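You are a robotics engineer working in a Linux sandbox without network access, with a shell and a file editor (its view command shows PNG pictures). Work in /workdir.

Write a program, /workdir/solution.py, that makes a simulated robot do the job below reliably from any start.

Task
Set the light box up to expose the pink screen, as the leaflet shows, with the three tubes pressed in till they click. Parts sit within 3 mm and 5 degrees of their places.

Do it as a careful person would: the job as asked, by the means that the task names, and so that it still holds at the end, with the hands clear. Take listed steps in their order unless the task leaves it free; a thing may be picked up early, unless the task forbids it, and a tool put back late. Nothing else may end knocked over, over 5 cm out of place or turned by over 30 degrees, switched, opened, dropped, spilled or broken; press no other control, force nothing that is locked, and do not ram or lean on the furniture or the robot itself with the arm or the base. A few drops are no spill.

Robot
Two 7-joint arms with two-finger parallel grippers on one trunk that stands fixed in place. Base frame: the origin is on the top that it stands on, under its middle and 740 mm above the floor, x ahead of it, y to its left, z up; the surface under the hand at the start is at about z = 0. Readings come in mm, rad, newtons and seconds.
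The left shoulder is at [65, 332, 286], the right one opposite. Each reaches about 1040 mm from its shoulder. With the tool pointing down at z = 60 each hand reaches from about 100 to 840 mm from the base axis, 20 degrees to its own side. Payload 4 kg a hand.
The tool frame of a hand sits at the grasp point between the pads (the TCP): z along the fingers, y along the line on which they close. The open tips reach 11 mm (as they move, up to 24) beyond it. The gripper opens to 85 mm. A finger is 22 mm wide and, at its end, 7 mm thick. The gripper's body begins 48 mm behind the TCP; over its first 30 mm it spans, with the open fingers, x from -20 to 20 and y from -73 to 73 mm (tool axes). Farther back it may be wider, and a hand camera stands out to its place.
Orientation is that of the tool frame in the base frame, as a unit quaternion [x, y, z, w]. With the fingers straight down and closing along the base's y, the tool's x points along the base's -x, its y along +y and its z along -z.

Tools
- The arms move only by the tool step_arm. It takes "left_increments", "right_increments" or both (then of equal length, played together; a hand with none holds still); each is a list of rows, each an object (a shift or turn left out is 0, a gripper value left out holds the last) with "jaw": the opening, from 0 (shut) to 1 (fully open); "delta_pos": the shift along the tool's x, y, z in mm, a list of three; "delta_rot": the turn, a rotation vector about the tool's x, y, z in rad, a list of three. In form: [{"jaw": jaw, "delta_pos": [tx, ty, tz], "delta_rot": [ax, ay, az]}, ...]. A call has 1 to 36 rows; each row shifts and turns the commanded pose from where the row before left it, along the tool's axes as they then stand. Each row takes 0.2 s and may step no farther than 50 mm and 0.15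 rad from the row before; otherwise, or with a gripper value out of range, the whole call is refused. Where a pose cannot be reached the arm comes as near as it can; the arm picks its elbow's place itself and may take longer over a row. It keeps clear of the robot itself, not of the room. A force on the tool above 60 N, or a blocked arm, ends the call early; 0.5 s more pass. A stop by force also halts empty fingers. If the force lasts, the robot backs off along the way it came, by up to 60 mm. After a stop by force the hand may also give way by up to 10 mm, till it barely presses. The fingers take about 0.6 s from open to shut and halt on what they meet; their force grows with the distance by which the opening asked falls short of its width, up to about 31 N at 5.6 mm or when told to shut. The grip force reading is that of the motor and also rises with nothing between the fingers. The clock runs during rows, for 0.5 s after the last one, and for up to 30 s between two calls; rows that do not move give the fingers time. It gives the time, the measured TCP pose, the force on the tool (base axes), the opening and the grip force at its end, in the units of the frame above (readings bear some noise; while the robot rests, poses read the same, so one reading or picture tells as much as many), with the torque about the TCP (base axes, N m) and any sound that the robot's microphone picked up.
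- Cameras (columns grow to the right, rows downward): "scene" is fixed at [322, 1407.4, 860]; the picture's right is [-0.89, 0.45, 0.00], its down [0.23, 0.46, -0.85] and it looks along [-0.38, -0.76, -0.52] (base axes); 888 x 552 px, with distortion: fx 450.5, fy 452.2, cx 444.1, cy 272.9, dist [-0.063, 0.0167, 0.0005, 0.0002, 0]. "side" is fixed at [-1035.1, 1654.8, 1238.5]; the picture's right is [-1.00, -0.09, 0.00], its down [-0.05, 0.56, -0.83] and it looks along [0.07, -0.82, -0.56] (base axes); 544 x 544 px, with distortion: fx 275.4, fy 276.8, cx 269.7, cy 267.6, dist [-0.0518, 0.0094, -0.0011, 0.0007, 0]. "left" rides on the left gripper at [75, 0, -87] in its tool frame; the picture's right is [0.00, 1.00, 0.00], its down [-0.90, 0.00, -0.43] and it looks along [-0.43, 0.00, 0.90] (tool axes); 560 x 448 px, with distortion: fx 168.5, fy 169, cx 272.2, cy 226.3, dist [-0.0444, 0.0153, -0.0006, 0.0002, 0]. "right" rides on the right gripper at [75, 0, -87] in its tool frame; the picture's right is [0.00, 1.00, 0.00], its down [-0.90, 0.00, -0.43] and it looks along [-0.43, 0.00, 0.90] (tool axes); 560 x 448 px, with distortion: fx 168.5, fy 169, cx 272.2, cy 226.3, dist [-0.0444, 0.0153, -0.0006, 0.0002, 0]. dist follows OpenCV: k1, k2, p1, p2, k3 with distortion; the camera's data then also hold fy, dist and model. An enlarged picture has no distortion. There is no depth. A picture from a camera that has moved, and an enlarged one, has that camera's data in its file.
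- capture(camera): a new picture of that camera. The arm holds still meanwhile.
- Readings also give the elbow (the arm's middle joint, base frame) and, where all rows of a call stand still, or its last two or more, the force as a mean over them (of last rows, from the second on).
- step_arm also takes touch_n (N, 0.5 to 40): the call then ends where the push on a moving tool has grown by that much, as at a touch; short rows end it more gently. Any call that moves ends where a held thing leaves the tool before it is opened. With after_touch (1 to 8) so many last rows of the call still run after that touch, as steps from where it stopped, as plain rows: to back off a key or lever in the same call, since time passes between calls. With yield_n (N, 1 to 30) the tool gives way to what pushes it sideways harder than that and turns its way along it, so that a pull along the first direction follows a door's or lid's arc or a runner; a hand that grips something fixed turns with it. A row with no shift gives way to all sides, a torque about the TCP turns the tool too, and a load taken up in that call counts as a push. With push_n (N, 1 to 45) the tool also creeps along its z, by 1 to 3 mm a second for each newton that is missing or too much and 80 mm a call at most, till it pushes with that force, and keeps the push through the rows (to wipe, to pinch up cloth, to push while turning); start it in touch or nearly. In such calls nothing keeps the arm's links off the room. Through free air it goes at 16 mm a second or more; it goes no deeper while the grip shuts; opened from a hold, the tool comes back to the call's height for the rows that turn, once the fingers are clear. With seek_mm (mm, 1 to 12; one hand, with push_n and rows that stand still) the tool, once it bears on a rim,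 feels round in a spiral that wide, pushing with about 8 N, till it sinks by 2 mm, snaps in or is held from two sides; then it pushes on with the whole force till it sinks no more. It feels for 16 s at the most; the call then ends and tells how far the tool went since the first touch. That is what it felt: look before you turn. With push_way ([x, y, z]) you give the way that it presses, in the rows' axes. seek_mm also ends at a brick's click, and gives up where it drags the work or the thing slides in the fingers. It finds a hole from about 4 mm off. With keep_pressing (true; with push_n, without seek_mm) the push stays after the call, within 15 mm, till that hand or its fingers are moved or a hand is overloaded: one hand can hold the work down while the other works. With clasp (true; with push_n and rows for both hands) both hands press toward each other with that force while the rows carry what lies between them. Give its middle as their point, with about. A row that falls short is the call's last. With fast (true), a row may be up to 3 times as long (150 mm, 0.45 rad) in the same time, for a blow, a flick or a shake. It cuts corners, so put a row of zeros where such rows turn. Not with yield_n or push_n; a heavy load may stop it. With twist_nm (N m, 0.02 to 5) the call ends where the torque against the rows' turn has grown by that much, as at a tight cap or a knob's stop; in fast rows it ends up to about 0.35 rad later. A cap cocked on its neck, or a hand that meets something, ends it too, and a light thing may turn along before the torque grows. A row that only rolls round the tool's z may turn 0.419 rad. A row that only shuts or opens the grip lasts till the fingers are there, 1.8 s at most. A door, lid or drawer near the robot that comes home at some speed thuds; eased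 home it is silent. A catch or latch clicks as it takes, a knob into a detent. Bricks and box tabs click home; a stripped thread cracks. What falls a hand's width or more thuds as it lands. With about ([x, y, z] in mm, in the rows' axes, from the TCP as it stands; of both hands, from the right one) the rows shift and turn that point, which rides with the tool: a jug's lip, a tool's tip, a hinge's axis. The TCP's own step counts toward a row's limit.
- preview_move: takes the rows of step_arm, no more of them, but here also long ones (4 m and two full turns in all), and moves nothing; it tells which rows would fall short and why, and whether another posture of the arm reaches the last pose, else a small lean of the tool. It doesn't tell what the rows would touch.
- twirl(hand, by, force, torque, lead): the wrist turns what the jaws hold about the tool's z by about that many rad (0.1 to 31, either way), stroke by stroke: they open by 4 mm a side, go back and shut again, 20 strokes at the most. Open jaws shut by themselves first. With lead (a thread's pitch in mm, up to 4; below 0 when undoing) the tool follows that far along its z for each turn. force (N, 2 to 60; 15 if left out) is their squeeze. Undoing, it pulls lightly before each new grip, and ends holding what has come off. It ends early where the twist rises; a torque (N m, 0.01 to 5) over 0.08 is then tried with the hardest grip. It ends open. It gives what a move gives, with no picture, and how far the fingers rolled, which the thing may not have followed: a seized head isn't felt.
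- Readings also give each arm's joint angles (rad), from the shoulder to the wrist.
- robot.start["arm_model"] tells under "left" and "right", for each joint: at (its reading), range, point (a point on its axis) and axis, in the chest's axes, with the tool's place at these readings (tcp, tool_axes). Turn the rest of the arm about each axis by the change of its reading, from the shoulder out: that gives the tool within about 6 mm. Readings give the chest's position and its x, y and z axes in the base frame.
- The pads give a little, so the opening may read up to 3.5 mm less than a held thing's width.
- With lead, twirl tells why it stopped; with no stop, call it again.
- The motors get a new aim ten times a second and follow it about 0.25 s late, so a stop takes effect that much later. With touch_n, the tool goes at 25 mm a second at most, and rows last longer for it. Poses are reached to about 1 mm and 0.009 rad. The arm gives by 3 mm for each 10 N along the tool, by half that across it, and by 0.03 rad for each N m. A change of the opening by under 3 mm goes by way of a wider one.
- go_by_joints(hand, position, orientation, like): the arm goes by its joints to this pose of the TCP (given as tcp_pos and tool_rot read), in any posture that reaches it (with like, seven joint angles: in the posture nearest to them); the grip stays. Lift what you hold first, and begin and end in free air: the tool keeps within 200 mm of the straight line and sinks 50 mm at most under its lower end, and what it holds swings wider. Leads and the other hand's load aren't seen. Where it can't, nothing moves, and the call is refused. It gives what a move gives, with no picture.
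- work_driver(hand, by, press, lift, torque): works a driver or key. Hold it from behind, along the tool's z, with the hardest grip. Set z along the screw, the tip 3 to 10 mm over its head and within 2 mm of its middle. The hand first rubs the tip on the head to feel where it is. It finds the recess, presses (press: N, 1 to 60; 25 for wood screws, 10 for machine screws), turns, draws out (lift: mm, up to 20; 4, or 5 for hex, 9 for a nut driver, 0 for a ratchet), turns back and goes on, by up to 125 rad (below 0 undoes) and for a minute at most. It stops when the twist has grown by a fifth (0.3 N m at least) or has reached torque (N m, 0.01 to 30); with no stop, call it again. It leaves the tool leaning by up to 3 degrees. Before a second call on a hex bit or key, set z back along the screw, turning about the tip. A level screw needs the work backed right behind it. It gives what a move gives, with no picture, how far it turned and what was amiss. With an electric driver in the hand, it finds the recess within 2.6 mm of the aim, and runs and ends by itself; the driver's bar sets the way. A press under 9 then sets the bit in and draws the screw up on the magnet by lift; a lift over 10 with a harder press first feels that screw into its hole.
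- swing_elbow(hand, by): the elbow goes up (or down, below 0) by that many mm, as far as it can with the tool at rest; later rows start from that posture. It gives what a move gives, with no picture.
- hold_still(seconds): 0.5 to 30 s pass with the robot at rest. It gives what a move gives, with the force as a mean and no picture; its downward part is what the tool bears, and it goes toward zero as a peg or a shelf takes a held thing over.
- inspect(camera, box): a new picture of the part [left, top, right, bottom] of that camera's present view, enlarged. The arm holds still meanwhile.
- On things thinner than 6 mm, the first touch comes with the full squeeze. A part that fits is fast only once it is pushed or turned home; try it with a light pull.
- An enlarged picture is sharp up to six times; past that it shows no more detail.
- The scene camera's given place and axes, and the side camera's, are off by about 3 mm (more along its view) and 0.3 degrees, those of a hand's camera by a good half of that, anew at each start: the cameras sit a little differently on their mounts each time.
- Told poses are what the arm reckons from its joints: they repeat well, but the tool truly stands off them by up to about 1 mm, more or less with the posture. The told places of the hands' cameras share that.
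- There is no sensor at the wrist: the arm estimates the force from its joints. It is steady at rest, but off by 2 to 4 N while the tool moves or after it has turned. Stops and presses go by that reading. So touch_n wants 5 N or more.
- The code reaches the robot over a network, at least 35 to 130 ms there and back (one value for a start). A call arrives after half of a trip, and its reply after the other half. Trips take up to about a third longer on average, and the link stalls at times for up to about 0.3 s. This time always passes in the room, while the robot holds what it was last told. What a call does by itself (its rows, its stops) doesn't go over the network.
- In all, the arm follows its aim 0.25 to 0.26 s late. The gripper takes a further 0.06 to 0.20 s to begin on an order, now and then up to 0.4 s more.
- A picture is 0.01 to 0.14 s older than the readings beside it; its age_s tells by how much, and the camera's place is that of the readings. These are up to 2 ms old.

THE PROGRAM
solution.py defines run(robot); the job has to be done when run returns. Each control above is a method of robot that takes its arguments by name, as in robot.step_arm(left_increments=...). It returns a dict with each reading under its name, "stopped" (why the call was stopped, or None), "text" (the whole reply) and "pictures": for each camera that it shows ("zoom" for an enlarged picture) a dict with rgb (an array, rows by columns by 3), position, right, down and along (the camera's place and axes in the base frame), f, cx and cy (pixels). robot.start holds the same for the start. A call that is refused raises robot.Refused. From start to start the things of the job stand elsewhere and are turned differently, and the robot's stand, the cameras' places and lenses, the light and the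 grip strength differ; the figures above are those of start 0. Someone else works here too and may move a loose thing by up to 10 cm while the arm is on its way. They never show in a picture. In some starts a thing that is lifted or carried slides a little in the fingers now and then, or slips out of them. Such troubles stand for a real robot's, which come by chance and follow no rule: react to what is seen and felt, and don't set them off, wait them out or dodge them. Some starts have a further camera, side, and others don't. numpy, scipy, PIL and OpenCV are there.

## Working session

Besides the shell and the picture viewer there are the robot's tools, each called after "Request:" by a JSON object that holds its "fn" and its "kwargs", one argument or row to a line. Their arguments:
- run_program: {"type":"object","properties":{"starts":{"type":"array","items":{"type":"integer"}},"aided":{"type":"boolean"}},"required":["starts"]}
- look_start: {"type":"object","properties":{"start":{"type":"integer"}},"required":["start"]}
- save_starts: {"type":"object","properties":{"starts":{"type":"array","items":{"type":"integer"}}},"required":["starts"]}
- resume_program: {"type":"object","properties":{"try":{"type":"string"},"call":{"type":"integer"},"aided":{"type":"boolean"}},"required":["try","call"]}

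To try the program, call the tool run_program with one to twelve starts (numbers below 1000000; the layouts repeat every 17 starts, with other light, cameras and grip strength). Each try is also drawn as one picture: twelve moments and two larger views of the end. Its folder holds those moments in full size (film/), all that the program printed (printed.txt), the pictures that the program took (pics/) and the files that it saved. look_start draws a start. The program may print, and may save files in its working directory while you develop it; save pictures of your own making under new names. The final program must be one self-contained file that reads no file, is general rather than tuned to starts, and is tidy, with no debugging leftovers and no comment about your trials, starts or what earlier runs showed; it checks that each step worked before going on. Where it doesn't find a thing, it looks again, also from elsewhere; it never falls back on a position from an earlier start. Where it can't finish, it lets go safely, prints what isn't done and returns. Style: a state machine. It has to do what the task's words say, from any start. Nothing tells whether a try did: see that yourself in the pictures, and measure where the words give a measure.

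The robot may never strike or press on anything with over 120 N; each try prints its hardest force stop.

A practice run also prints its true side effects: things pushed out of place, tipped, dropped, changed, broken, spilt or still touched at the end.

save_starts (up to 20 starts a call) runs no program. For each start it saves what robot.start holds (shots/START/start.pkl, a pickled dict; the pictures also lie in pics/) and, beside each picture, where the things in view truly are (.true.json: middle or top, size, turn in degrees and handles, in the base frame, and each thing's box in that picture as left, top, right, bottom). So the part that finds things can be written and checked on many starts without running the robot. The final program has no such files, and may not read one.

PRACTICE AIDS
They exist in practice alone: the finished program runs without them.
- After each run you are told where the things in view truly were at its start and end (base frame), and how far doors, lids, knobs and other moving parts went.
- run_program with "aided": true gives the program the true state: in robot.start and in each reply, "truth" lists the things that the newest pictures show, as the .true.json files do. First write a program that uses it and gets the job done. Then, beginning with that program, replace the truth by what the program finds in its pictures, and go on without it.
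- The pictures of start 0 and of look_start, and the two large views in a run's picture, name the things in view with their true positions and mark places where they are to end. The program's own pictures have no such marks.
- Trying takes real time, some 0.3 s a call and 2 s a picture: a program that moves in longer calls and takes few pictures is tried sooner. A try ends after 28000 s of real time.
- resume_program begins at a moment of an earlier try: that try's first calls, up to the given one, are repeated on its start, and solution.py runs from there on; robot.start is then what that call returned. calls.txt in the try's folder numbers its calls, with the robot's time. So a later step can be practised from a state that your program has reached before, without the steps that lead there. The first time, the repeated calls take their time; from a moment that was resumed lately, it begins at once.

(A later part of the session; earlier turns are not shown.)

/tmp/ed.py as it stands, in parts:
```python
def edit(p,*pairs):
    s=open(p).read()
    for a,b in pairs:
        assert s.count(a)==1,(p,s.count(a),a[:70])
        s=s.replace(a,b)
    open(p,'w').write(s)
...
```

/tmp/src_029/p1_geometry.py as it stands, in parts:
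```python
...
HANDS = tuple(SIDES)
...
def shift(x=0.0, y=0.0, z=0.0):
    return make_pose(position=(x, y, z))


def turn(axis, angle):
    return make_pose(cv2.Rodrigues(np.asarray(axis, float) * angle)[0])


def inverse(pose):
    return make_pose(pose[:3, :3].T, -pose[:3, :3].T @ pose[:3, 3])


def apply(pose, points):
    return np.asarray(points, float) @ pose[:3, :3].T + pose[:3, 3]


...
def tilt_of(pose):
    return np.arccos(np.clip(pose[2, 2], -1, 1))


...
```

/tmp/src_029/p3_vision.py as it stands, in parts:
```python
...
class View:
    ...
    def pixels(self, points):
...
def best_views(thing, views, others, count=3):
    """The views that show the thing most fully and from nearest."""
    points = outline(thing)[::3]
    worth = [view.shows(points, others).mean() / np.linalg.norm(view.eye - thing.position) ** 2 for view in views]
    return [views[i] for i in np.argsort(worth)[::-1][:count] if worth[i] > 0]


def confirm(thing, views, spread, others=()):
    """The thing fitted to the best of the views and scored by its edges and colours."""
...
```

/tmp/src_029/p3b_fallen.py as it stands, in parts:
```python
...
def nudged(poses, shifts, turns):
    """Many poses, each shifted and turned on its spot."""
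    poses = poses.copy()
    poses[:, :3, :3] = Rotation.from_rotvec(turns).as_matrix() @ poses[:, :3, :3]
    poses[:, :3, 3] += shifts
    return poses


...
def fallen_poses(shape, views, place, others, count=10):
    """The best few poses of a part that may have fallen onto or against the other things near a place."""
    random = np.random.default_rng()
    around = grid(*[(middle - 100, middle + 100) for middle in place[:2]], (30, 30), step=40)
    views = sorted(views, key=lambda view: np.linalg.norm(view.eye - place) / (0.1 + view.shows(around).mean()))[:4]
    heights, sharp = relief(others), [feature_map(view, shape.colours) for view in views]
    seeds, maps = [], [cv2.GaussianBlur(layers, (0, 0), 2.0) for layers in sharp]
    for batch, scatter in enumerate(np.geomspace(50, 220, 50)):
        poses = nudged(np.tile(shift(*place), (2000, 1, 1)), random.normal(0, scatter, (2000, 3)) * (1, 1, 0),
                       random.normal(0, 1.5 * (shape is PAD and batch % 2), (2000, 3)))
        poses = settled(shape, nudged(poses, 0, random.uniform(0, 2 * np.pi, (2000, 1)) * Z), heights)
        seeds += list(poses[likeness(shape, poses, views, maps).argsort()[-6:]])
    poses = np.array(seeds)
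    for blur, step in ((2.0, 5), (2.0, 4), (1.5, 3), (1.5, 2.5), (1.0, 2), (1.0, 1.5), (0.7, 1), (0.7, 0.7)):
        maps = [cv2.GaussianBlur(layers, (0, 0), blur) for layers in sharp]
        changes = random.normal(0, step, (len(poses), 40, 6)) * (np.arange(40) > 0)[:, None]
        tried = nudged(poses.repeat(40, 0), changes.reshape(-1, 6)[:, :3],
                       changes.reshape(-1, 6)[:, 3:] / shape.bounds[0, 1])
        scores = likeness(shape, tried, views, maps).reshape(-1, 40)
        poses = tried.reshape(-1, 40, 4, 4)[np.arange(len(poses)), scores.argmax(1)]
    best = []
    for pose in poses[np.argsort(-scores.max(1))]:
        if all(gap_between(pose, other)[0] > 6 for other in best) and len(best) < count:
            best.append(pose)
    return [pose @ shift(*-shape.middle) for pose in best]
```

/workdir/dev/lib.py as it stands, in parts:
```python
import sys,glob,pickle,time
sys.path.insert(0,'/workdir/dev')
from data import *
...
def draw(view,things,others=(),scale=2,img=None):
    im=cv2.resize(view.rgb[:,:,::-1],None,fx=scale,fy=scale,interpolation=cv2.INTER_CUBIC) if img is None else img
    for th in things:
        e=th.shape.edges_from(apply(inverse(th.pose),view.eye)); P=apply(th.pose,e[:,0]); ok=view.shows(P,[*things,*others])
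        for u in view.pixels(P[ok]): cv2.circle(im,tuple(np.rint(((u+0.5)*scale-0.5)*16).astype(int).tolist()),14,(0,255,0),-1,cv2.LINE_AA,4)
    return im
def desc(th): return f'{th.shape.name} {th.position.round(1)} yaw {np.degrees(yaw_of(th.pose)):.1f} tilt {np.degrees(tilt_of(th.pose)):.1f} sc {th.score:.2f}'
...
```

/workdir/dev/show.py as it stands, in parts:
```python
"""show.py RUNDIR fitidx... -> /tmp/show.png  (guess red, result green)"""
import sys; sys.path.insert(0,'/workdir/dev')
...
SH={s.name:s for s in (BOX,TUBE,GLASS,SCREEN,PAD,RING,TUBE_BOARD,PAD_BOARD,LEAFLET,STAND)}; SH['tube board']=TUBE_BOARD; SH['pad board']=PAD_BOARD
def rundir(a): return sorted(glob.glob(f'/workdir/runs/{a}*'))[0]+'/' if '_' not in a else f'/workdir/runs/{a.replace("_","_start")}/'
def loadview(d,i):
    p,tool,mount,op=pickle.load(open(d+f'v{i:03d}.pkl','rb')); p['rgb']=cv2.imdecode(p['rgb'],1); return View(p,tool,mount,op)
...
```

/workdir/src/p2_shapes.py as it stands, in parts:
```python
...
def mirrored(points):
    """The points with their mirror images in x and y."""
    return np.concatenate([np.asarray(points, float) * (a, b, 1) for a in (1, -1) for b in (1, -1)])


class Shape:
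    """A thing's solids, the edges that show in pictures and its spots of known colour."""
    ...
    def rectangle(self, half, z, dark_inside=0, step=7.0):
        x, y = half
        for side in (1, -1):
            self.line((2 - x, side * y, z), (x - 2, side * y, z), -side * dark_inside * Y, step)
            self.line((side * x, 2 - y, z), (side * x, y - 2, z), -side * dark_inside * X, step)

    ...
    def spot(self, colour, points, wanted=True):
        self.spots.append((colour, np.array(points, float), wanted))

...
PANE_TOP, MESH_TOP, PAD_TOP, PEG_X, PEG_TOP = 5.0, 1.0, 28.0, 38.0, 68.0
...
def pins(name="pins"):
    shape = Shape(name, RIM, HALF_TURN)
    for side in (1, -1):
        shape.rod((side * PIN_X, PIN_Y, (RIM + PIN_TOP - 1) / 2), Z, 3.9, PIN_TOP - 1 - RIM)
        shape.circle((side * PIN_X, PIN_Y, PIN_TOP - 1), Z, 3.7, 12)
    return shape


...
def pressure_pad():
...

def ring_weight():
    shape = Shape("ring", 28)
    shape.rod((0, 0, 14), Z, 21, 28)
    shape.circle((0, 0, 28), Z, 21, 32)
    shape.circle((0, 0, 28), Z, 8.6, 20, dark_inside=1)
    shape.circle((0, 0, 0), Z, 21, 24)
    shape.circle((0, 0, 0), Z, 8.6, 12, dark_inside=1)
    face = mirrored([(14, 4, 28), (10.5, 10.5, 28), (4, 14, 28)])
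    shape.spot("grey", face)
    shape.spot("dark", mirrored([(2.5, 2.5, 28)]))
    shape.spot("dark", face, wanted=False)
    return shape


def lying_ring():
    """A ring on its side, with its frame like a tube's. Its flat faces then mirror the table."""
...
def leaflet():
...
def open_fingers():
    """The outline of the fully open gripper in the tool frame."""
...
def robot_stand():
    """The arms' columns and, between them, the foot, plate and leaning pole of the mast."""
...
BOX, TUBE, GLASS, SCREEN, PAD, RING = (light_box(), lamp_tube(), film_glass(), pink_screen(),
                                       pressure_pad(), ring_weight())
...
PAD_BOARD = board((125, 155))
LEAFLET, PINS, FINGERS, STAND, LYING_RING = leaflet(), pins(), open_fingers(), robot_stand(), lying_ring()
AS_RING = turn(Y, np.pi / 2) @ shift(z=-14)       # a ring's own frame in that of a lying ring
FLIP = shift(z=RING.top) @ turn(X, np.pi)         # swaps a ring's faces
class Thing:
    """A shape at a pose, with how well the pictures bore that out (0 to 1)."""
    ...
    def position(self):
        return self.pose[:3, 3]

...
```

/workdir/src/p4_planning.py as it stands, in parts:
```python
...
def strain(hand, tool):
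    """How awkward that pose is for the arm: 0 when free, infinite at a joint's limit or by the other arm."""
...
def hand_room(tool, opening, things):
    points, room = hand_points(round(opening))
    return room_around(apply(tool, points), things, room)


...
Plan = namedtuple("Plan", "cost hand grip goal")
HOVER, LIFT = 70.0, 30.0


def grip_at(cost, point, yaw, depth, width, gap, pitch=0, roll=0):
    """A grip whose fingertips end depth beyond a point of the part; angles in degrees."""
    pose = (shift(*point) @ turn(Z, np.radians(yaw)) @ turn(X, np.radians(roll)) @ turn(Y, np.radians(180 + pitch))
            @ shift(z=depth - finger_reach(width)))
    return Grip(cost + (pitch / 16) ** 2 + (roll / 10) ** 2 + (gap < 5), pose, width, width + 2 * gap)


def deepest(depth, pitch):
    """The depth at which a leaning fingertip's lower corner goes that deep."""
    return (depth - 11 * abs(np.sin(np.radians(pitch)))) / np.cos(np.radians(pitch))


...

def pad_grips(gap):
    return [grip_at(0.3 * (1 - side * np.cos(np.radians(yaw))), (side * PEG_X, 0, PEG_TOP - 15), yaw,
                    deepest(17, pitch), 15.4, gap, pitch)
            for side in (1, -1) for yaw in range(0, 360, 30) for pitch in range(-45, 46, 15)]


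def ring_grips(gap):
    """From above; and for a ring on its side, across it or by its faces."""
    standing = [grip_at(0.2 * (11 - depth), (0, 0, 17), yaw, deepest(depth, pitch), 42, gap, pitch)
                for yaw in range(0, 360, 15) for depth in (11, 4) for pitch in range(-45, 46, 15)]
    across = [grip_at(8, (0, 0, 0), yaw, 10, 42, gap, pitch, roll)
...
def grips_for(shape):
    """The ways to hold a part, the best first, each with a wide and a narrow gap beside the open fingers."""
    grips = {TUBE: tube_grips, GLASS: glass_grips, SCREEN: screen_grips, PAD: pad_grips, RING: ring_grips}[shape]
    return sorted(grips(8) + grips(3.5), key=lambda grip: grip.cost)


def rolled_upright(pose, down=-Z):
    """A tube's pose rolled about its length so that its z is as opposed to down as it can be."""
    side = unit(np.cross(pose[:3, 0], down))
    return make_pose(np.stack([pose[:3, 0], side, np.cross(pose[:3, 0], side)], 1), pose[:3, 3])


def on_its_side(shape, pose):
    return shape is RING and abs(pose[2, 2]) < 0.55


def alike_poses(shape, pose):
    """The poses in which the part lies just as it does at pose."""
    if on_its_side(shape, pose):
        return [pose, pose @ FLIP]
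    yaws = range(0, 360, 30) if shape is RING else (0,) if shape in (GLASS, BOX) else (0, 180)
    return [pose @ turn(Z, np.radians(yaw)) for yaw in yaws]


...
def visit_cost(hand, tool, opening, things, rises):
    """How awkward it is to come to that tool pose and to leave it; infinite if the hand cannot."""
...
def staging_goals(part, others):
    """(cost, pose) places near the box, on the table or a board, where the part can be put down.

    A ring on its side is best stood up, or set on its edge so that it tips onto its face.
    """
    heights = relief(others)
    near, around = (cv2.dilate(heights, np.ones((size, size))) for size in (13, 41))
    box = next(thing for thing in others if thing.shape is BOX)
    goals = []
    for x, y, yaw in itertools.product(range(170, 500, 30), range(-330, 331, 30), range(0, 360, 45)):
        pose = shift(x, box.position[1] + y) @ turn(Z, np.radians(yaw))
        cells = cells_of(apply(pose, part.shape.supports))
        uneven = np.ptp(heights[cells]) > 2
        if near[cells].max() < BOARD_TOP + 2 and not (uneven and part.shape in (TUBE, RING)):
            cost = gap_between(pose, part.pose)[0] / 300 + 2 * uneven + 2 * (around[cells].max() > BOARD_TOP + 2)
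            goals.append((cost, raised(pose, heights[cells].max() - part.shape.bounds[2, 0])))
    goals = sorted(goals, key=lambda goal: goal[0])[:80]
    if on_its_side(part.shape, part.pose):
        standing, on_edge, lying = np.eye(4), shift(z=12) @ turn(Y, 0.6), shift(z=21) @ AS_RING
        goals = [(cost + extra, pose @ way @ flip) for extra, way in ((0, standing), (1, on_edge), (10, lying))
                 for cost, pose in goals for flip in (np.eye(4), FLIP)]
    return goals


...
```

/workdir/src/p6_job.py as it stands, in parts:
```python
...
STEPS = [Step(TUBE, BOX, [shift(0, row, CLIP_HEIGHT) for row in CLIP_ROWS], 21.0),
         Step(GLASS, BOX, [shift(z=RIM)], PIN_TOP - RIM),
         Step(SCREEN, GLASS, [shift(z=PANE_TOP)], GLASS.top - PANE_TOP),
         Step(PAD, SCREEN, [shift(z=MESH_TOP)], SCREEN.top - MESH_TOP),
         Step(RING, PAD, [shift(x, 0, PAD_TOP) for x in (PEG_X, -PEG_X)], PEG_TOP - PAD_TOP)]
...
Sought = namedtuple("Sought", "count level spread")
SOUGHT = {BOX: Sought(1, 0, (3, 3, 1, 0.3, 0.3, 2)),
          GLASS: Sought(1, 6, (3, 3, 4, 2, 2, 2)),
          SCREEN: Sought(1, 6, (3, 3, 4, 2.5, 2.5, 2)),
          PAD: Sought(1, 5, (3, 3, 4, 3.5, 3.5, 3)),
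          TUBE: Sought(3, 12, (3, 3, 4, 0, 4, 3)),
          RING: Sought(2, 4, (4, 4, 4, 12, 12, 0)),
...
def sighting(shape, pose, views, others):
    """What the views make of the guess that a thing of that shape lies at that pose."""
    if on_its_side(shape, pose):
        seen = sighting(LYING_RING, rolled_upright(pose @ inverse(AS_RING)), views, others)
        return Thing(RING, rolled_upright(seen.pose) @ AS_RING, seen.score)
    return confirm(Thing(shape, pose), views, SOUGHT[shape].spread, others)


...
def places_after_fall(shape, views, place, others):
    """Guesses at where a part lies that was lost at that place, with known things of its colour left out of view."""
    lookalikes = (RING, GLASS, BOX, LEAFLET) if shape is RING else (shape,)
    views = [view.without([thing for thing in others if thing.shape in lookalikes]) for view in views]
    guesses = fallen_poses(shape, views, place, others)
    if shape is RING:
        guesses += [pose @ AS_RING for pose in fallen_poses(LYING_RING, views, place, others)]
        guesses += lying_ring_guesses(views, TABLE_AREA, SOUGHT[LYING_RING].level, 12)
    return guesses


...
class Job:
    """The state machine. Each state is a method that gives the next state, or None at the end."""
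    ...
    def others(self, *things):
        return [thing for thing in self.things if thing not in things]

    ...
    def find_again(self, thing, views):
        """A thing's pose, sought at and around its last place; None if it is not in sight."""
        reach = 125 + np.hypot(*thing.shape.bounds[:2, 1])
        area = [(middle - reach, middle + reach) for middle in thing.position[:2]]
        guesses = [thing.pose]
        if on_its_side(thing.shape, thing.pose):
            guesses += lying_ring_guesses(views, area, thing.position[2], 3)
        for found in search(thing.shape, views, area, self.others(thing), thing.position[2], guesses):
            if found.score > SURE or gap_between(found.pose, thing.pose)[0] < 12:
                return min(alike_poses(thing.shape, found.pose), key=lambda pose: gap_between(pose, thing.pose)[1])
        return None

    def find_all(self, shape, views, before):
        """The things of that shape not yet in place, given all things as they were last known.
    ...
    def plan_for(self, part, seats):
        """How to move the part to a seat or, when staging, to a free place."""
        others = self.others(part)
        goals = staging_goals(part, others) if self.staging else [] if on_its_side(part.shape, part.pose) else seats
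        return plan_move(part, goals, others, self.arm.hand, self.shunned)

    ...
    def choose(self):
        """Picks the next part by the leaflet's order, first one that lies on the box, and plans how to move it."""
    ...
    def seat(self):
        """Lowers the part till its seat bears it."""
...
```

View /tmp/a.png

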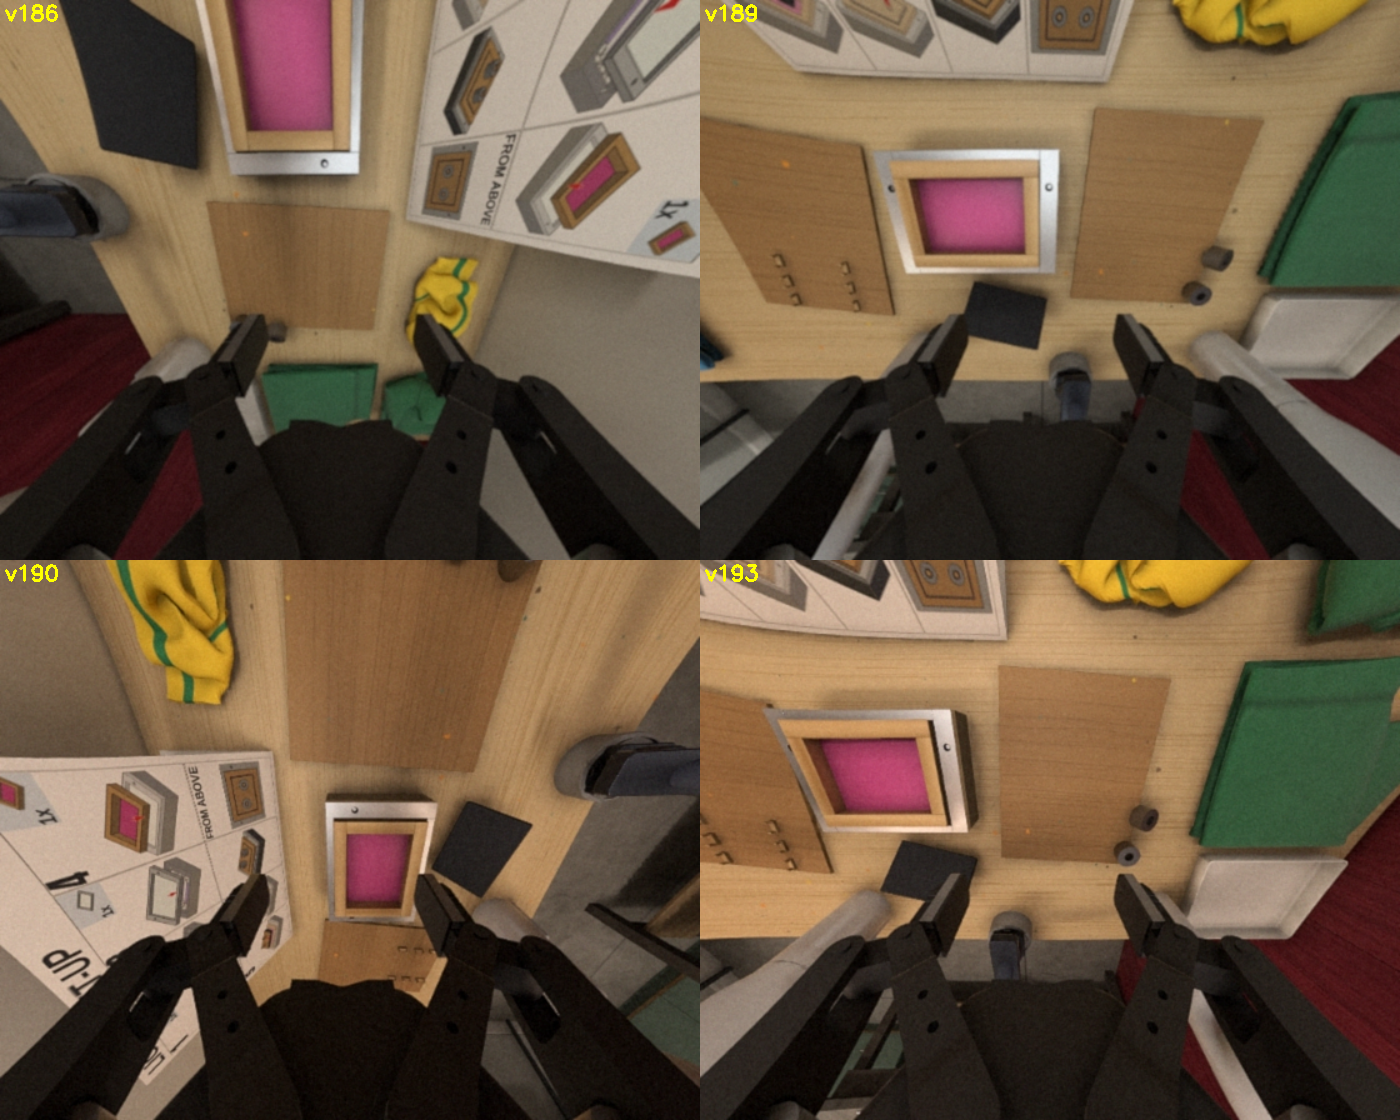

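View /tmp/b.png

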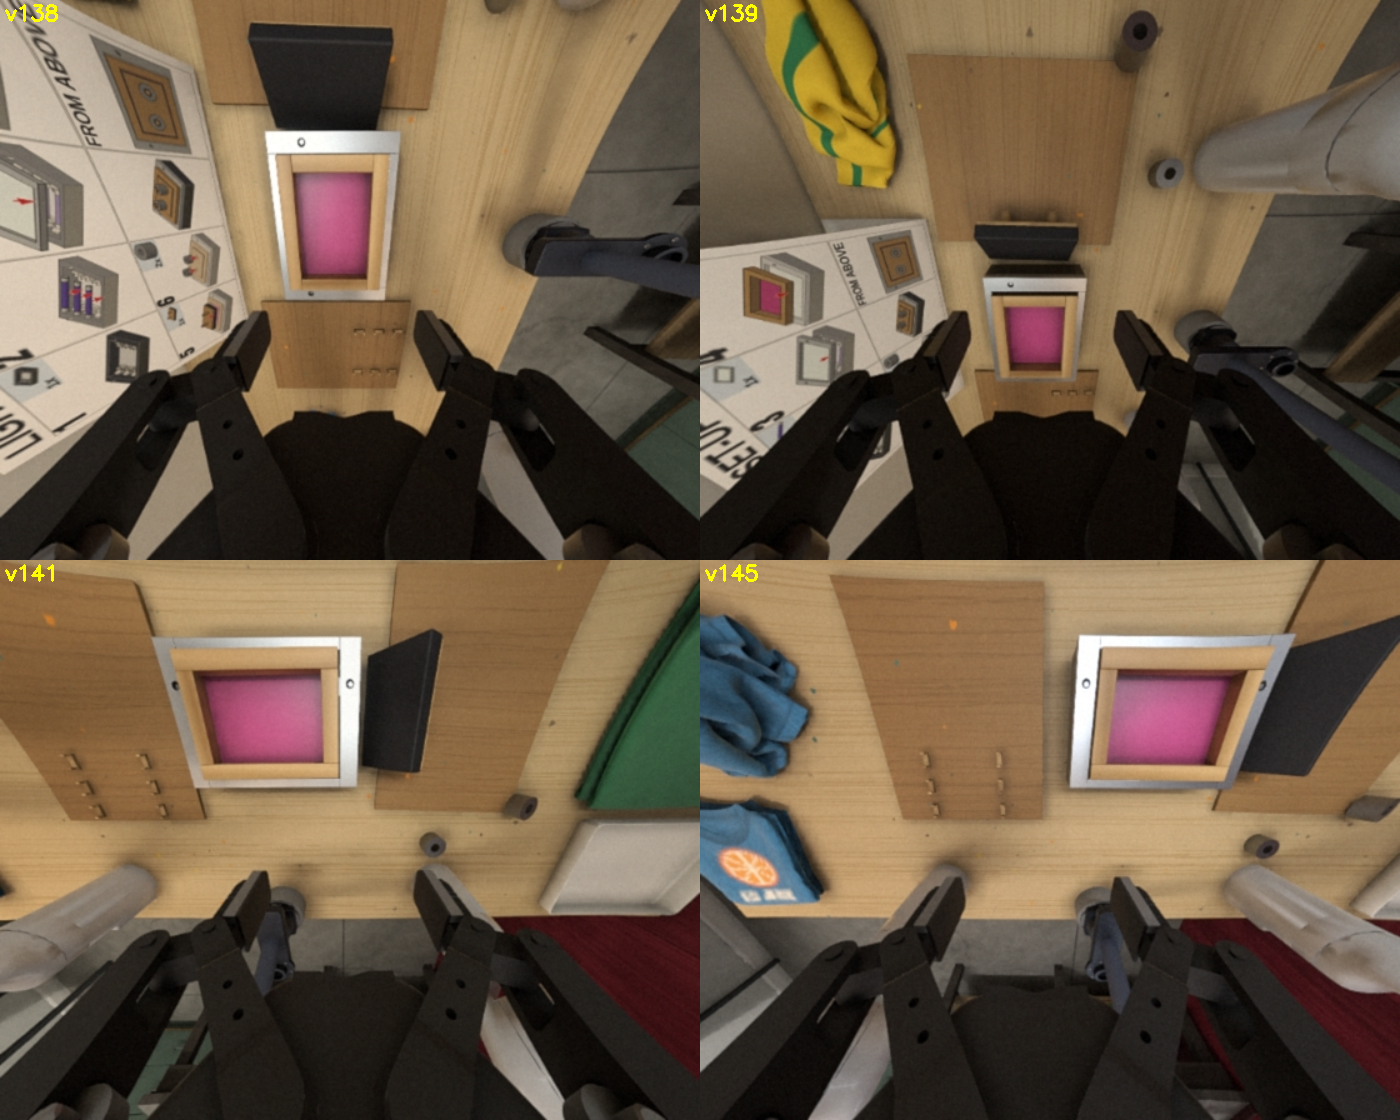

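```bash
cd /workdir && cat dev/ed.py
cat > /tmp/e1.py <<'E'
import sys; sys.path.insert(0,'/workdir/dev')
from ed import *
edit('/workdir/src/p2_shapes.py',
('''def ring_weight():
''','''def upturned_pad():
    """The pad as it shows when it has toppled, with its black foam face up."""
    shape, pad = Shape("upturned pad"), pressure_pad()
    shape.blocks, shape.rods = pad.blocks, pad.rods
    shape.rectangle((72.4, 49.4), 1, dark_inside=1, step=5)
    shape.rectangle((72.6, 49.6), 20, dark_inside=1, step=10)
    shape.spot("dark", mirrored([(x, y, 0) for x in (10, 35, 60) for y in (12, 38)]))
    shape.spot("dark", mirrored([(92, 15, 0), (92, 40, 0), (20, 70, 0), (55, 70, 0)]), wanted=False)
    return shape


def ring_weight():
'''),
('''LEAFLET, PINS, FINGERS, STAND, LYING_RING = leaflet(), pins(), open_fingers(), robot_stand(), lying_ring()
''','''LEAFLET, PINS, FINGERS, STAND = leaflet(), pins(), open_fingers(), robot_stand()
UPTURNED_PAD, LYING_RING = upturned_pad(), lying_ring()
'''))
edit('/workdir/src/p3b_fallen.py',
('''        poses = nudged(np.tile(shift(*place), (2000, 1, 1)), random.normal(0, scatter, (2000, 3)) * (1, 1, 0),
                       random.normal(0, 1.5 * (shape is PAD and batch % 2), (2000, 3)))
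''','''        tumble = 1.5 * (shape is UPTURNED_PAD or shape is PAD and batch % 2)
        poses = nudged(np.tile(shift(*place), (2000, 1, 1)), random.normal(0, scatter, (2000, 3)) * (1, 1, 0),
                       random.normal(0, tumble, (2000, 3)))
'''))
edit('/workdir/src/p4_planning.py',
('''def pad_grips(gap):
    return [grip_at(0.3 * (1 - side * np.cos(np.radians(yaw))), (side * PEG_X, 0, PEG_TOP - 15), yaw,
                    deepest(17, pitch), 15.4, gap, pitch)
            for side in (1, -1) for yaw in range(0, 360, 30) for pitch in range(-45, 46, 15)]
''','''def pad_grips(gap):
    """By a peg; and for a toppled pad, by a long edge."""
    by_peg = [grip_at(0.3 * (1 - side * np.cos(np.radians(yaw))), (side * PEG_X, 0, PEG_TOP - 15), yaw,
                      deepest(17, pitch), 15.4, gap, pitch)
              for side in (1, -1) for yaw in range(0, 360, 30) for pitch in range(-45, 46, 15)]
    on_edge = [grip_at(12 + (x / 25) ** 2, (x, 0, 49.6), yaw, 24, PAD_TOP, gap, pitch)
               for x in (0, 25, -25, 50, -50) for yaw in (0, 180) for pitch in (0, 20, -20, 40, -40)]
    return by_peg + [grip._replace(pose=shift(z=PAD_TOP / 2) @ turn(X, side * np.pi / 2) @ grip.pose)
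                     for grip in on_edge for side in (1, -1)]
'''),
('''def on_its_side(shape, pose):
    return shape is RING and abs(pose[2, 2]) < 0.55
''','''def toppled(shape, pose):
    """Whether the part lies so that it has to be set upright before it can go to its seat."""
    return shape is RING and abs(pose[2, 2]) < 0.55 or shape is PAD and pose[2, 2] < 0.3
'''),
('''    if on_its_side(shape, pose):
        return [pose, pose @ FLIP]
''','''    if shape is RING and toppled(shape, pose):
        return [pose, pose @ FLIP]
'''),
('''    A ring on its side is best stood up, or set on its edge so that it tips onto its face.
''','''    A toppled part is best set upright, or on its edge so that it tips onto its underside.
'''),
('''    if on_its_side(part.shape, part.pose):
        standing, on_edge, lying = np.eye(4), shift(z=12) @ turn(Y, 0.6), shift(z=21) @ AS_RING
        goals = [(cost + extra, pose @ way @ flip) for extra, way in ((0, standing), (1, on_edge), (10, lying))
                 for cost, pose in goals for flip in (np.eye(4), FLIP)]
    return goals
''','''    if not toppled(part.shape, part.pose):
        return goals
    ways, flip = RIGHTING[part.shape]
    return [(cost + extra, pose @ way @ face) for extra, way in ways for cost, pose in goals for face in (np.eye(4), flip)]
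'''),
('''HOVER, LIFT = 70.0, 30.0
''','''HOVER, LIFT = 70.0, 30.0

# For a toppled part: the (cost, pose) ways to put it down, and the turn that leaves it alike.
RIGHTING = {RING: ([(0, np.eye(4)), (1, shift(z=12) @ turn(Y, 0.6)), (10, shift(z=21) @ AS_RING)], FLIP),
            PAD: ([(0, shift(z=28) @ turn(X, 0.6)), (1, shift(z=39) @ turn(X, 0.9))], turn(Z, np.pi))}
'''))
edit('/workdir/src/p6_job.py',
('''          TUBE: Sought(3,''','''          UPTURNED_PAD: Sought(1, 40, (4, 4, 4, 5, 4, 4)),
          TUBE: Sought(3,'''),
('''    if on_its_side(shape, pose):
        seen = sighting(LYING_RING, rolled_upright(pose @ inverse(AS_RING)), views, others)
        return Thing(RING, rolled_upright(seen.pose) @ AS_RING, seen.score)
    return confirm(Thing(shape, pose), views, SOUGHT[shape].spread, others)
''','''    if not toppled(shape, pose):
        return confirm(Thing(shape, pose), views, SOUGHT[shape].spread, others)
    if shape is PAD:
        seen = sighting(UPTURNED_PAD, pose, views, others)
        return Thing(PAD, seen.pose, seen.score)
    seen = sighting(LYING_RING, rolled_upright(pose @ inverse(AS_RING)), views, others)
    return Thing(RING, rolled_upright(seen.pose) @ AS_RING, seen.score)
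'''),
('''    guesses = fallen_poses(shape, views, place, others)
''','''    guesses = fallen_poses(shape, views, place, others)
    if shape is PAD:
        guesses += fallen_poses(UPTURNED_PAD, views, place, others)
'''),
('''        if on_its_side(thing.shape, thing.pose):
''','''        if thing.shape is RING and toppled(RING, thing.pose):
'''),
('''[] if on_its_side(part.shape, part.pose) else seats''','''[] if toppled(part.shape, part.pose) else seats'''),
)
E
python /tmp/e1.py; grep -n on_its_side src/*.py dev/*.py; cat dev/lib.py | head -40; ls runs/029_start6/world*; sed -n 583,606p runs/029_start10/log.txt | cut -c1-150
```

```text
def edit(p,*pairs):
    s=open(p).read()
    for a,b in pairs:
        assert s.count(a)==1,(p,s.count(a),a[:70])
        s=s.replace(a,b)
    open(p,'w').write(s)
def between(p,a,b,new):
    s=open(p).read(); i=s.index(a); j=s.index(b,i) if b else len(s); open(p,'w').write(s[:i]+new+s[j:])
import sys,glob,pickle,time
sys.path.insert(0,'/workdir/dev')
from data import *
for _f in sorted(glob.glob('/workdir/src/p*.py')): exec(compile(open(_f).read(),_f,'exec'))
NAMES={'light box':BOX,'lamp tube':TUBE,'framed film glass':GLASS,'coated screen':SCREEN,'pressure pad':PAD,'ring weight':RING,'tube board':TUBE_BOARD,'pad board':PAD_BOARD,'light box leaflet':LEAFLET}
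def toolof(p):
    h=p['hand']; st=p['state']
    return make_pose(Rotation.from_quat(st[h+'_tool_rot']).as_matrix(),st[h+'_tcp_pos'])
def survey_views(s):
    ps=survey(s); M={h:calibrate_mount([p for p in ps if p['hand']==h]) for h in HANDS}
    return [View(p,toolof(p),M[p['hand']],p['state'][p['hand']+'_width']) for p in ps],M
def true_things(T):
    out=[]
    for t in T:
        sh=NAMES.get(t['name'])
        if sh is None: continue
        c=np.array(t['centre'],float)
        if sh is not TUBE: c[2]-=np.ceil(t['size'][2]/2)
        th=Thing(sh,shift(*c)@turn(Z,np.radians(t['yaw']))); th.t=t; out.append(th)
    return out
def draw(view,things,others=(),scale=2,img=None):
    im=cv2.resize(view.rgb[:,:,::-1],None,fx=scale,fy=scale,interpolation=cv2.INTER_CUBIC) if img is None else img
    for th in things:
        e=th.shape.edges_from(apply(inverse(th.pose),view.eye)); P=apply(th.pose,e[:,0]); ok=view.shows(P,[*things,*others])
        for u in view.pixels(P[ok]): cv2.circle(im,tuple(np.rint(((u+0.5)*scale-0.5)*16).astype(int).tolist()),14,(0,255,0),-1,cv2.LINE_AA,4)
    return im
def desc(th): return f'{th.shape.name} {th.position.round(1)} yaw {np.degrees(yaw_of(th.pose)):.1f} tilt {np.degrees(tilt_of(th.pose)):.1f} sc {th.score:.2f}'
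def closeups(s,key,run='009'):
    d=f'/workdir/runs/{run}_start{s}/'
    allw=[pickle.load(open(f,'rb')) for f in sorted(glob.glob(d+'cl_*.pkl'))]
    M={h:calibrate_mount([p for p in allw if p['hand']==h][:8]) for h in HANDS}
    ps=[pickle.load(open(f,'rb')) for f in sorted(glob.glob(d+f'clz_{key}_*.pkl'))+sorted(glob.glob(f'/workdir/runs/010_start{s}/clz_{key}_*.pkl'))]
    return [View(p,toolof(p),M[p['hand']],85) for p in ps]
def detect_all(views):
    SP={BOX:(3,3,1.5,0.5,0.5,2),TUBE:(3,3,4,0,4,3),GLASS:(3,3,4,1.5,1.5,2),SCREEN:(3,3,4,2,2,2),PAD:(3,3,4,3,3,3),RING:(3,3,4,10,10,0),TUBE_BOARD:(4,4,.5,.1,.1,2),PAD_BOARD:(4,4,.5,.1,.1,2),LEAFLET:(8,8,.5,.1,.1,2)}
    return SP
def world(s):
    f=f'/tmp/world{s}.pkl'
    if not os.path.exists(f):
        views,M=survey_views(s); SP=detect_all(views); out=[]
runs/029_start6/world01.pkl
runs/029_start6/world02.pkl
runs/029_start6/world03.pkl
runs/029_start6/world04.pkl
runs/029_start6/world05.pkl
runs/029_start6/world06.pkl
runs/029_start6/world07.pkl
runs/029_start6/world08.pkl
runs/029_start6/world09.pkl
runs/029_start6/world10.pkl
runs/029_start6/world11.pkl
== recover pad cpu 241
  1114.3 r step 4 [325.9, 101.8, 184.8] F[0.5, -0.7, 0.0] w31.9 G0 q3=-0.2 q7=0.4 e638 
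  1115.4 r step 2 [325.7, 101.4, 230.1] F[0.5, -0.3, 0.6] w31.9 G0 q3=-0.2 q7=0.4 e648 
== survey pad cpu 241
  1116.2 r step 1 [325.5, 100.3, 250.4] F[-0.4, -0.1, 0.6] w31.9 G0 q3=-0.2 q7=0.4 e653 
  1118.0 r step 2J [325.3, 100.6, 250.3] F[-0.6, 0.0, 0.8] w85.2 G0 q3=-0.2 q7=0.4 e653 
  1126.9 r go_b 0 [349.4, -20.0, 289.9] F[-0.5, -0.2, 1.5] w85.2 G0 q3=0.0 q7=-2.4 e689 
  1130.3 r go_b 0 [349.8, -220.4, 290.2] F[-0.4, 0.7, 0.6] w85.2 G0 q3=0.1 q7=-1.9 e706 
  1134.2 r go_b 0 [350.3, -420.1, 289.8] F[-0.4, 0.8, 1.3] w85.2 G0 q3=0.4 q7=-1.3 e707 
  1138.1 r go_b 0 [259.6, -129.7, 290.2] F[0.0, -1.8, 0.2] w85.2 G0 q3=-0.2 q7=-0.8 e706 
  1146.7 r go_b 0 [79.9, -545.3, 339.8] F[-0.9, 0.9, 0.3] w85.2 G0 q3=0.0 q7=1.5 e696 
  1158.5 l go_b 0 [349.7, 20.3, 289.9] F[1.6, -0.1, 1.9] w85.2 G0 q3=0.0 q7=-2.4 e688 
  1161.9 l go_b 0 [349.5, 220.6, 290.0] F[2.8, 0.8, 1.6] w85.2 G0 q3=0.1 q7=-1.9 e706 
  1165.8 l go_b 0 [349.7, 420.2, 289.6] F[2.3, -1.8, 2.2] w85.2 G0 q3=0.4 q7=-1.3 e707 
  1169.7 l go_b 0 [259.5, 129.2, 289.8] F[2.4, 0.7, 3.4] w85.2 G0 q3=-0.2 q7=-0.8 e706 
   search#173 screen v138-145:  [361.2 166.3  55.8] yaw -90.0 tilt 1.4 sc 0.76
   search#174 leaflet v138-145:  [648.6 172.4   0. ] yaw -89.8 tilt 0.0 sc 0.58
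   search#175 pad v138-145: 
   search#176 pad v138-145:  [  -5.9 -146.8   80.5] yaw 113.1 tilt 136.2 sc 0.31 |  [-24.9 170.9  64. ] yaw -78.3 tilt 136.5 sc 0.29
   search#177 ring v138-145:  [  48.2 -188.2    0.9] yaw 0.0 tilt 0.6 sc 0.74
   search#178 tube board v138-145:  [360.9 454.2  -0.1] yaw -90.1 tilt 0.0 sc 0.56 |  [ 366.4 -159.6   -0.2] yaw -95.4 tilt 0.0 sc 0.47
   search#179 pad board v138-145:  [ 366.8 -155.    -0.2] yaw -95.4 tilt 0.0 sc 0.65 |  [360.9 459.6  -0.1] yaw -90.1 tilt 0.0 sc 0.41
   TRUE [([194.0, 66.0, 29.0], 94.0, 135)]
   BELIEF [([17.0, -147.0, 56.0], 113, 136, 0.31)]
```

```bash
cd /workdir && cat > /tmp/t8.py <<'E'
import sys; sys.path.insert(0,'/workdir/dev')
from show import *
np.set_printoptions(suppress=True,precision=1,linewidth=200)
import re as _re
class R: 
    start={f'{h}_{k}':v for h in HANDS for k,v in (('tool_rot',[0,1,0,0]),('tcp_pos',[0,0,0]))}
ims=[]
for run,v0,place,true in (('029_6',186,(313,112,100),(164,140,29,74,135)),('029_13',138,(335,-165,100),(371,-222,35,178,126)),('029_10',138,(320,110,100),(194,66,29,94,135))):
    d=rundir(run); log=open(d+'log.txt').read(); n=log[:log.index(f'screen v{v0}-')].count('== survey')
    W,_=pickle.load(open(d+f'world{n:02d}.pkl','rb')); W0,_=pickle.load(open(d+f'world{n-1:02d}.pkl','rb'))
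    views=[loadview(d,i) for i in range(v0,v0+8)]
    job=Job(R); job.step=STEPS[3]; job.things=[]
    rest=[]
    for nm,p,sc,seat in W:
        t=Thing(SH[nm],p,sc)
        if nm in('pad',): continue
        if nm in('ring','tube board','pad board'): rest.append(t); continue
        job.things.append(t)
        if seat is not None: job.seated[t]=seat
    pad=Thing(PAD,shift(*place))
    t0=time.time(); f=job.find_all(PAD,views,job.things+[r for r in rest if r.score]+[pad]); print(run,'%.0fs'%(time.time()-t0),[desc(x) for x in f],apply(f[0].pose,(0,0,14)),'true',true)
    job.things+=f+[r for r in rest if r.score]
    t0=time.time(); st=job.choose(); p=job.plan
    print('   ',st.__name__,'%.0fs'%(time.time()-t0),job.staging,p and (p.hand,round(p.cost,1),(f[0].pose@p.grip.pose)[:3,3],(f[0].pose@p.grip.pose)[:3,2].round(2).tolist(),p.goal[:3,3],np.degrees(tilt_of(p.goal)).round(),(p.goal@p.grip.pose)[:3,2].round(2).tolist()))
    for v in best_views(f[0],views,[],2):
        im=draw(v,[Thing(UPTURNED_PAD,f[0].pose)],job.others(f[0]),3); c=(v.pixels(f[0].position[None])[0]*3).astype(int).clip(250,(1430,1090)); ims.append(im[c[1]-250:c[1]+250,c[0]-250:c[0]+250])
cv2.imwrite('/tmp/show.png',np.hstack([np.vstack(ims[i:i+2]) for i in (0,2,4)]))
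E
python /tmp/t8.py
```

```text
029_6 27s ['pad [184.  136.2  56.3] yaw 76.2 tilt 139.0 sc 0.73'] [175.  138.   45.7] true (164, 140, 29, 74, 135)
    push 1s True None
029_13 26s ['pad [ 371.7 -193.8   54. ] yaw 178.5 tilt 124.8 sc 0.66'] [ 371.4 -205.3   46. ] true (371, -222, 35, 178, 126)
    push 1s True None
029_10 26s ['pad [211.   68.2  60.2] yaw -85.5 tilt 147.7 sc 0.67'] [203.6  67.6  48.3] true (194, 66, 29, 94, 135)
    push 1s True None
```

View /tmp/show.png

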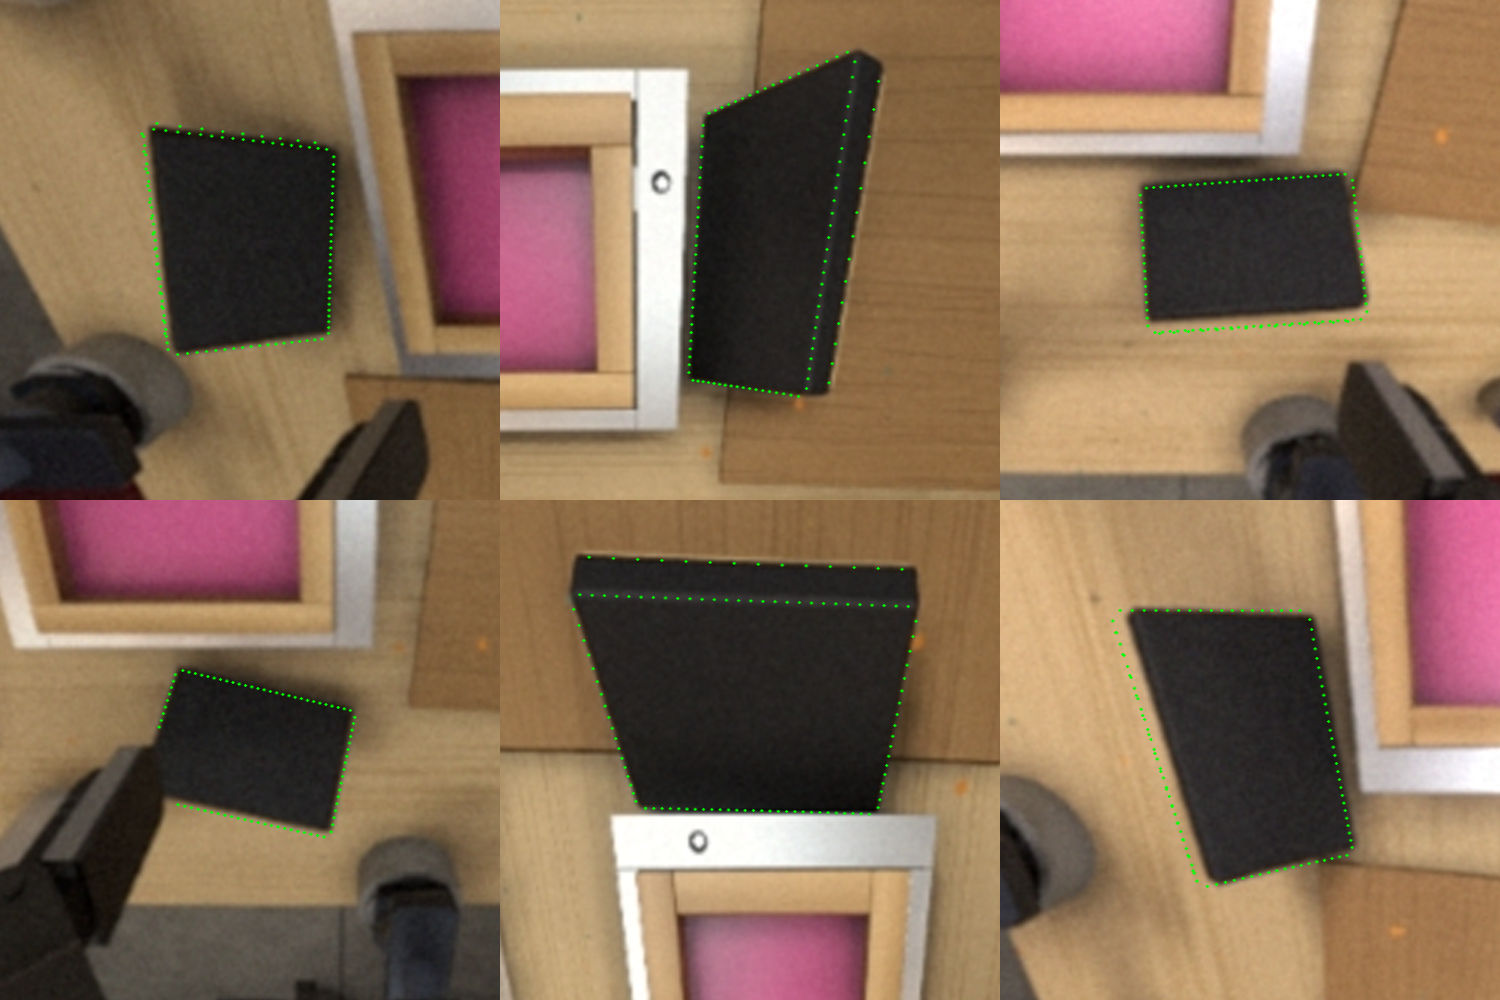

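```bash
cd /workdir && cat > /tmp/t9.py <<'E'
exec(open('/tmp/t8.py').read().split("ims=[]")[0])
cases=[]
for run,v0,place,true in (('029_6',186,(313,112,100),(164,140,29,74,135)),('029_13',138,(335,-165,100),(371,-222,35,178,126)),('029_10',138,(320,110,100),(194,66,29,94,135))):
    d=rundir(run); log=open(d+'log.txt').read(); n=log[:log.index(f'screen v{v0}-')].count('== survey')
    W,_=pickle.load(open(d+f'world{n:02d}.pkl','rb'))
    views=[loadview(d,i) for i in range(v0,v0+8)]
    others=[Thing(SH[nm],p,sc) for nm,p,sc,seat in W if nm!='pad' and sc]
    def tp(sg): return shift(*true[:3])@turn(Z,np.radians(true[3]))@turn(X,sg*np.radians(true[4]))@shift(z=-34)
    ts=[sighting(PAD,tp(sg),views,others) for sg in (1,-1)]; t=max(ts,key=lambda t:t.score); true_pose=tp((1,-1)[ts.index(t)])
    print(run,'from truth',desc(t),'true',true_pose[:3,3])
    cases.append((run,true_pose,[(nm,p) for nm,p,sc,seat in W if nm!='pad' and sc]))
    for g in fallen_poses(UPTURNED_PAD,views,np.array(place,float),others)[:6]:
        print('   ',desc(Thing(PAD,g)),'->',desc(sighting(PAD,g,views,others)))
    part=Thing(PAD,true_pose)
    for g in grips_for(PAD):
        tool=true_pose@g.pose
        if g.width==28 and tool[2,2]<-0.2 and g.opening>40:
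            vc=[visit_cost(h,tool,g.opening,[part,*others],LIFT) for h in HANDS]
            if min(vc)<np.inf or g.cost<12.1: print('  grip',round(g.cost,1),tool[:3,3],tool[:3,2].round(2).tolist(),vc,[round(strain(h,tool),1) for h in HANDS],round(hand_room(tool,g.opening,[part]),1),round(hand_room(tool,g.opening,others),1))
pickle.dump(cases,open('/tmp/toppled.pkl','wb'))
E
python /tmp/t9.py
```

```text
029_6 from truth pad [184.3 134.5  51.7] yaw 73.6 tilt 137.7 sc 0.70 true [187.1 133.4  53. ]
    pad [185.9 135.1  53.1] yaw 75.0 tilt 140.0 sc 1.00 -> pad [184.2 134.6  51.6] yaw 73.7 tilt 138.0 sc 0.70
    pad [190.3 135.8  58.2] yaw 79.7 tilt 140.9 sc 1.00 -> pad [183.9 136.2  51. ] yaw 76.2 tilt 139.0 sc 0.73
    pad [176.1 137.   40.5] yaw -105.6 tilt 39.5 sc 1.00 -> pad [172.4 138.7  38.2] yaw -107.5 tilt 37.7 sc 0.11
    pad [184.9 137.1  50.7] yaw -102.4 tilt 44.8 sc 1.00 -> pad [173.6 136.3  40.5] yaw -103.1 tilt 38.1 sc 0.09
    pad [181.4 135.5  48.3] yaw -109.4 tilt 140.3 sc 1.00 -> pad [184.  134.5  51.4] yaw -106.6 tilt 138.1 sc 0.70
    pad [199.5 136.2  67.3] yaw -93.4 tilt 132.1 sc 1.00 -> pad [184.9 136.7  51.6] yaw -103.7 tilt 137.7 sc 0.70
  grip 12.0 [144.1 145.7  78. ] [0.68, -0.19, -0.71] [inf, inf] [inf, np.float64(0.5)] 5.9 29.0
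  grip 12.0 [144.1 145.7  78. ] [0.68, -0.19, -0.71] [inf, inf] [inf, np.float64(0.5)] 5.9 4.0
029_13 from truth pad [ 371.7 -193.8   52.6] yaw 178.5 tilt 124.8 sc 0.66 true [ 372.  -194.5   55. ]
    pad [ 371.8 -193.8   56.3] yaw 177.5 tilt 126.3 sc 1.00 -> pad [ 371.7 -193.8   52.6] yaw 178.5 tilt 124.8 sc 0.66
    pad [ 370.3 -199.4   53.1] yaw -0.5 tilt 142.9 sc 1.00 -> pad [ 370.2 -202.3   49.2] yaw -1.6 tilt 137.9 sc 0.56
    pad [ 371.6 -199.9   54.1] yaw -0.4 tilt 39.5 sc 1.00 -> pad [ 372.8 -200.    55. ] yaw -1.2 tilt 39.6 sc 0.10
    pad [ 370.6 -205.3   46. ] yaw -4.3 tilt 46.2 sc 1.00 -> pad [ 368.9 -207.1   43.2] yaw -4.8 tilt 45.5 sc 0.12
    pad [ 372.2 -195.6   65.9] yaw 176.0 tilt 133.0 sc 1.00 -> pad [ 371.8 -193.8   52.8] yaw 178.4 tilt 124.8 sc 0.66
    pad [ 371.1 -200.3   60.5] yaw 0.3 tilt 37.5 sc 1.00 -> pad [ 372.1 -197.7   60.3] yaw -2.0 tilt 39.3 sc 0.11
  grip 12.0 [ 370.6 -234.8   86.6] [0.02, 0.59, -0.81] [inf, inf] [inf, np.float64(0.0)] 5.9 42.3
  grip 12.0 [ 370.6 -234.8   86.6] [0.02, 0.59, -0.81] [inf, inf] [inf, np.float64(0.0)] 5.9 42.3
029_10 from truth pad [217.7  68.8  49.4] yaw 94.4 tilt 131.9 sc 0.63 true [218.   67.7  53. ]
    pad [205.2  68.   37.8] yaw -86.1 tilt 21.4 sc 1.00 -> pad [204.3  69.   34.8] yaw -86.0 tilt 21.4 sc 0.13
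    pad [211.8  68.1  48.9] yaw -85.6 tilt 148.3 sc 1.00 -> pad [210.6  68.2  46.3] yaw -85.5 tilt 148.6 sc 0.69
    pad [208.   68.   42.6] yaw -84.9 tilt 30.9 sc 1.00 -> pad [200.9  67.8  38.3] yaw -85.0 tilt 33.6 sc 0.10
    pad [212.9  69.2  55.3] yaw -84.3 tilt 154.4 sc 1.00 -> pad [213.   68.7  50.6] yaw -85.1 tilt 143.9 sc 0.66
    pad [207.9  66.8  44.4] yaw -85.8 tilt 13.2 sc 1.00 -> pad [204.2  69.6  32.1] yaw -86.2 tilt 18.9 sc 0.14
    pad [211.7  69.3  49.8] yaw -84.0 tilt 34.8 sc 1.00 -> pad [211.1  69.5  48. ] yaw -88.3 tilt 26.3 sc 0.08
  grip 12.0 [173.4  64.6  78. ] [0.71, 0.05, -0.71] [inf, inf] [np.float64(0.4), np.float64(0.1)] 5.9 -21.5
  grip 12.0 [173.4  64.6  78. ] [0.71, 0.05, -0.71] [inf, inf] [np.float64(0.4), np.float64(0.1)] 5.9 -21.5
```

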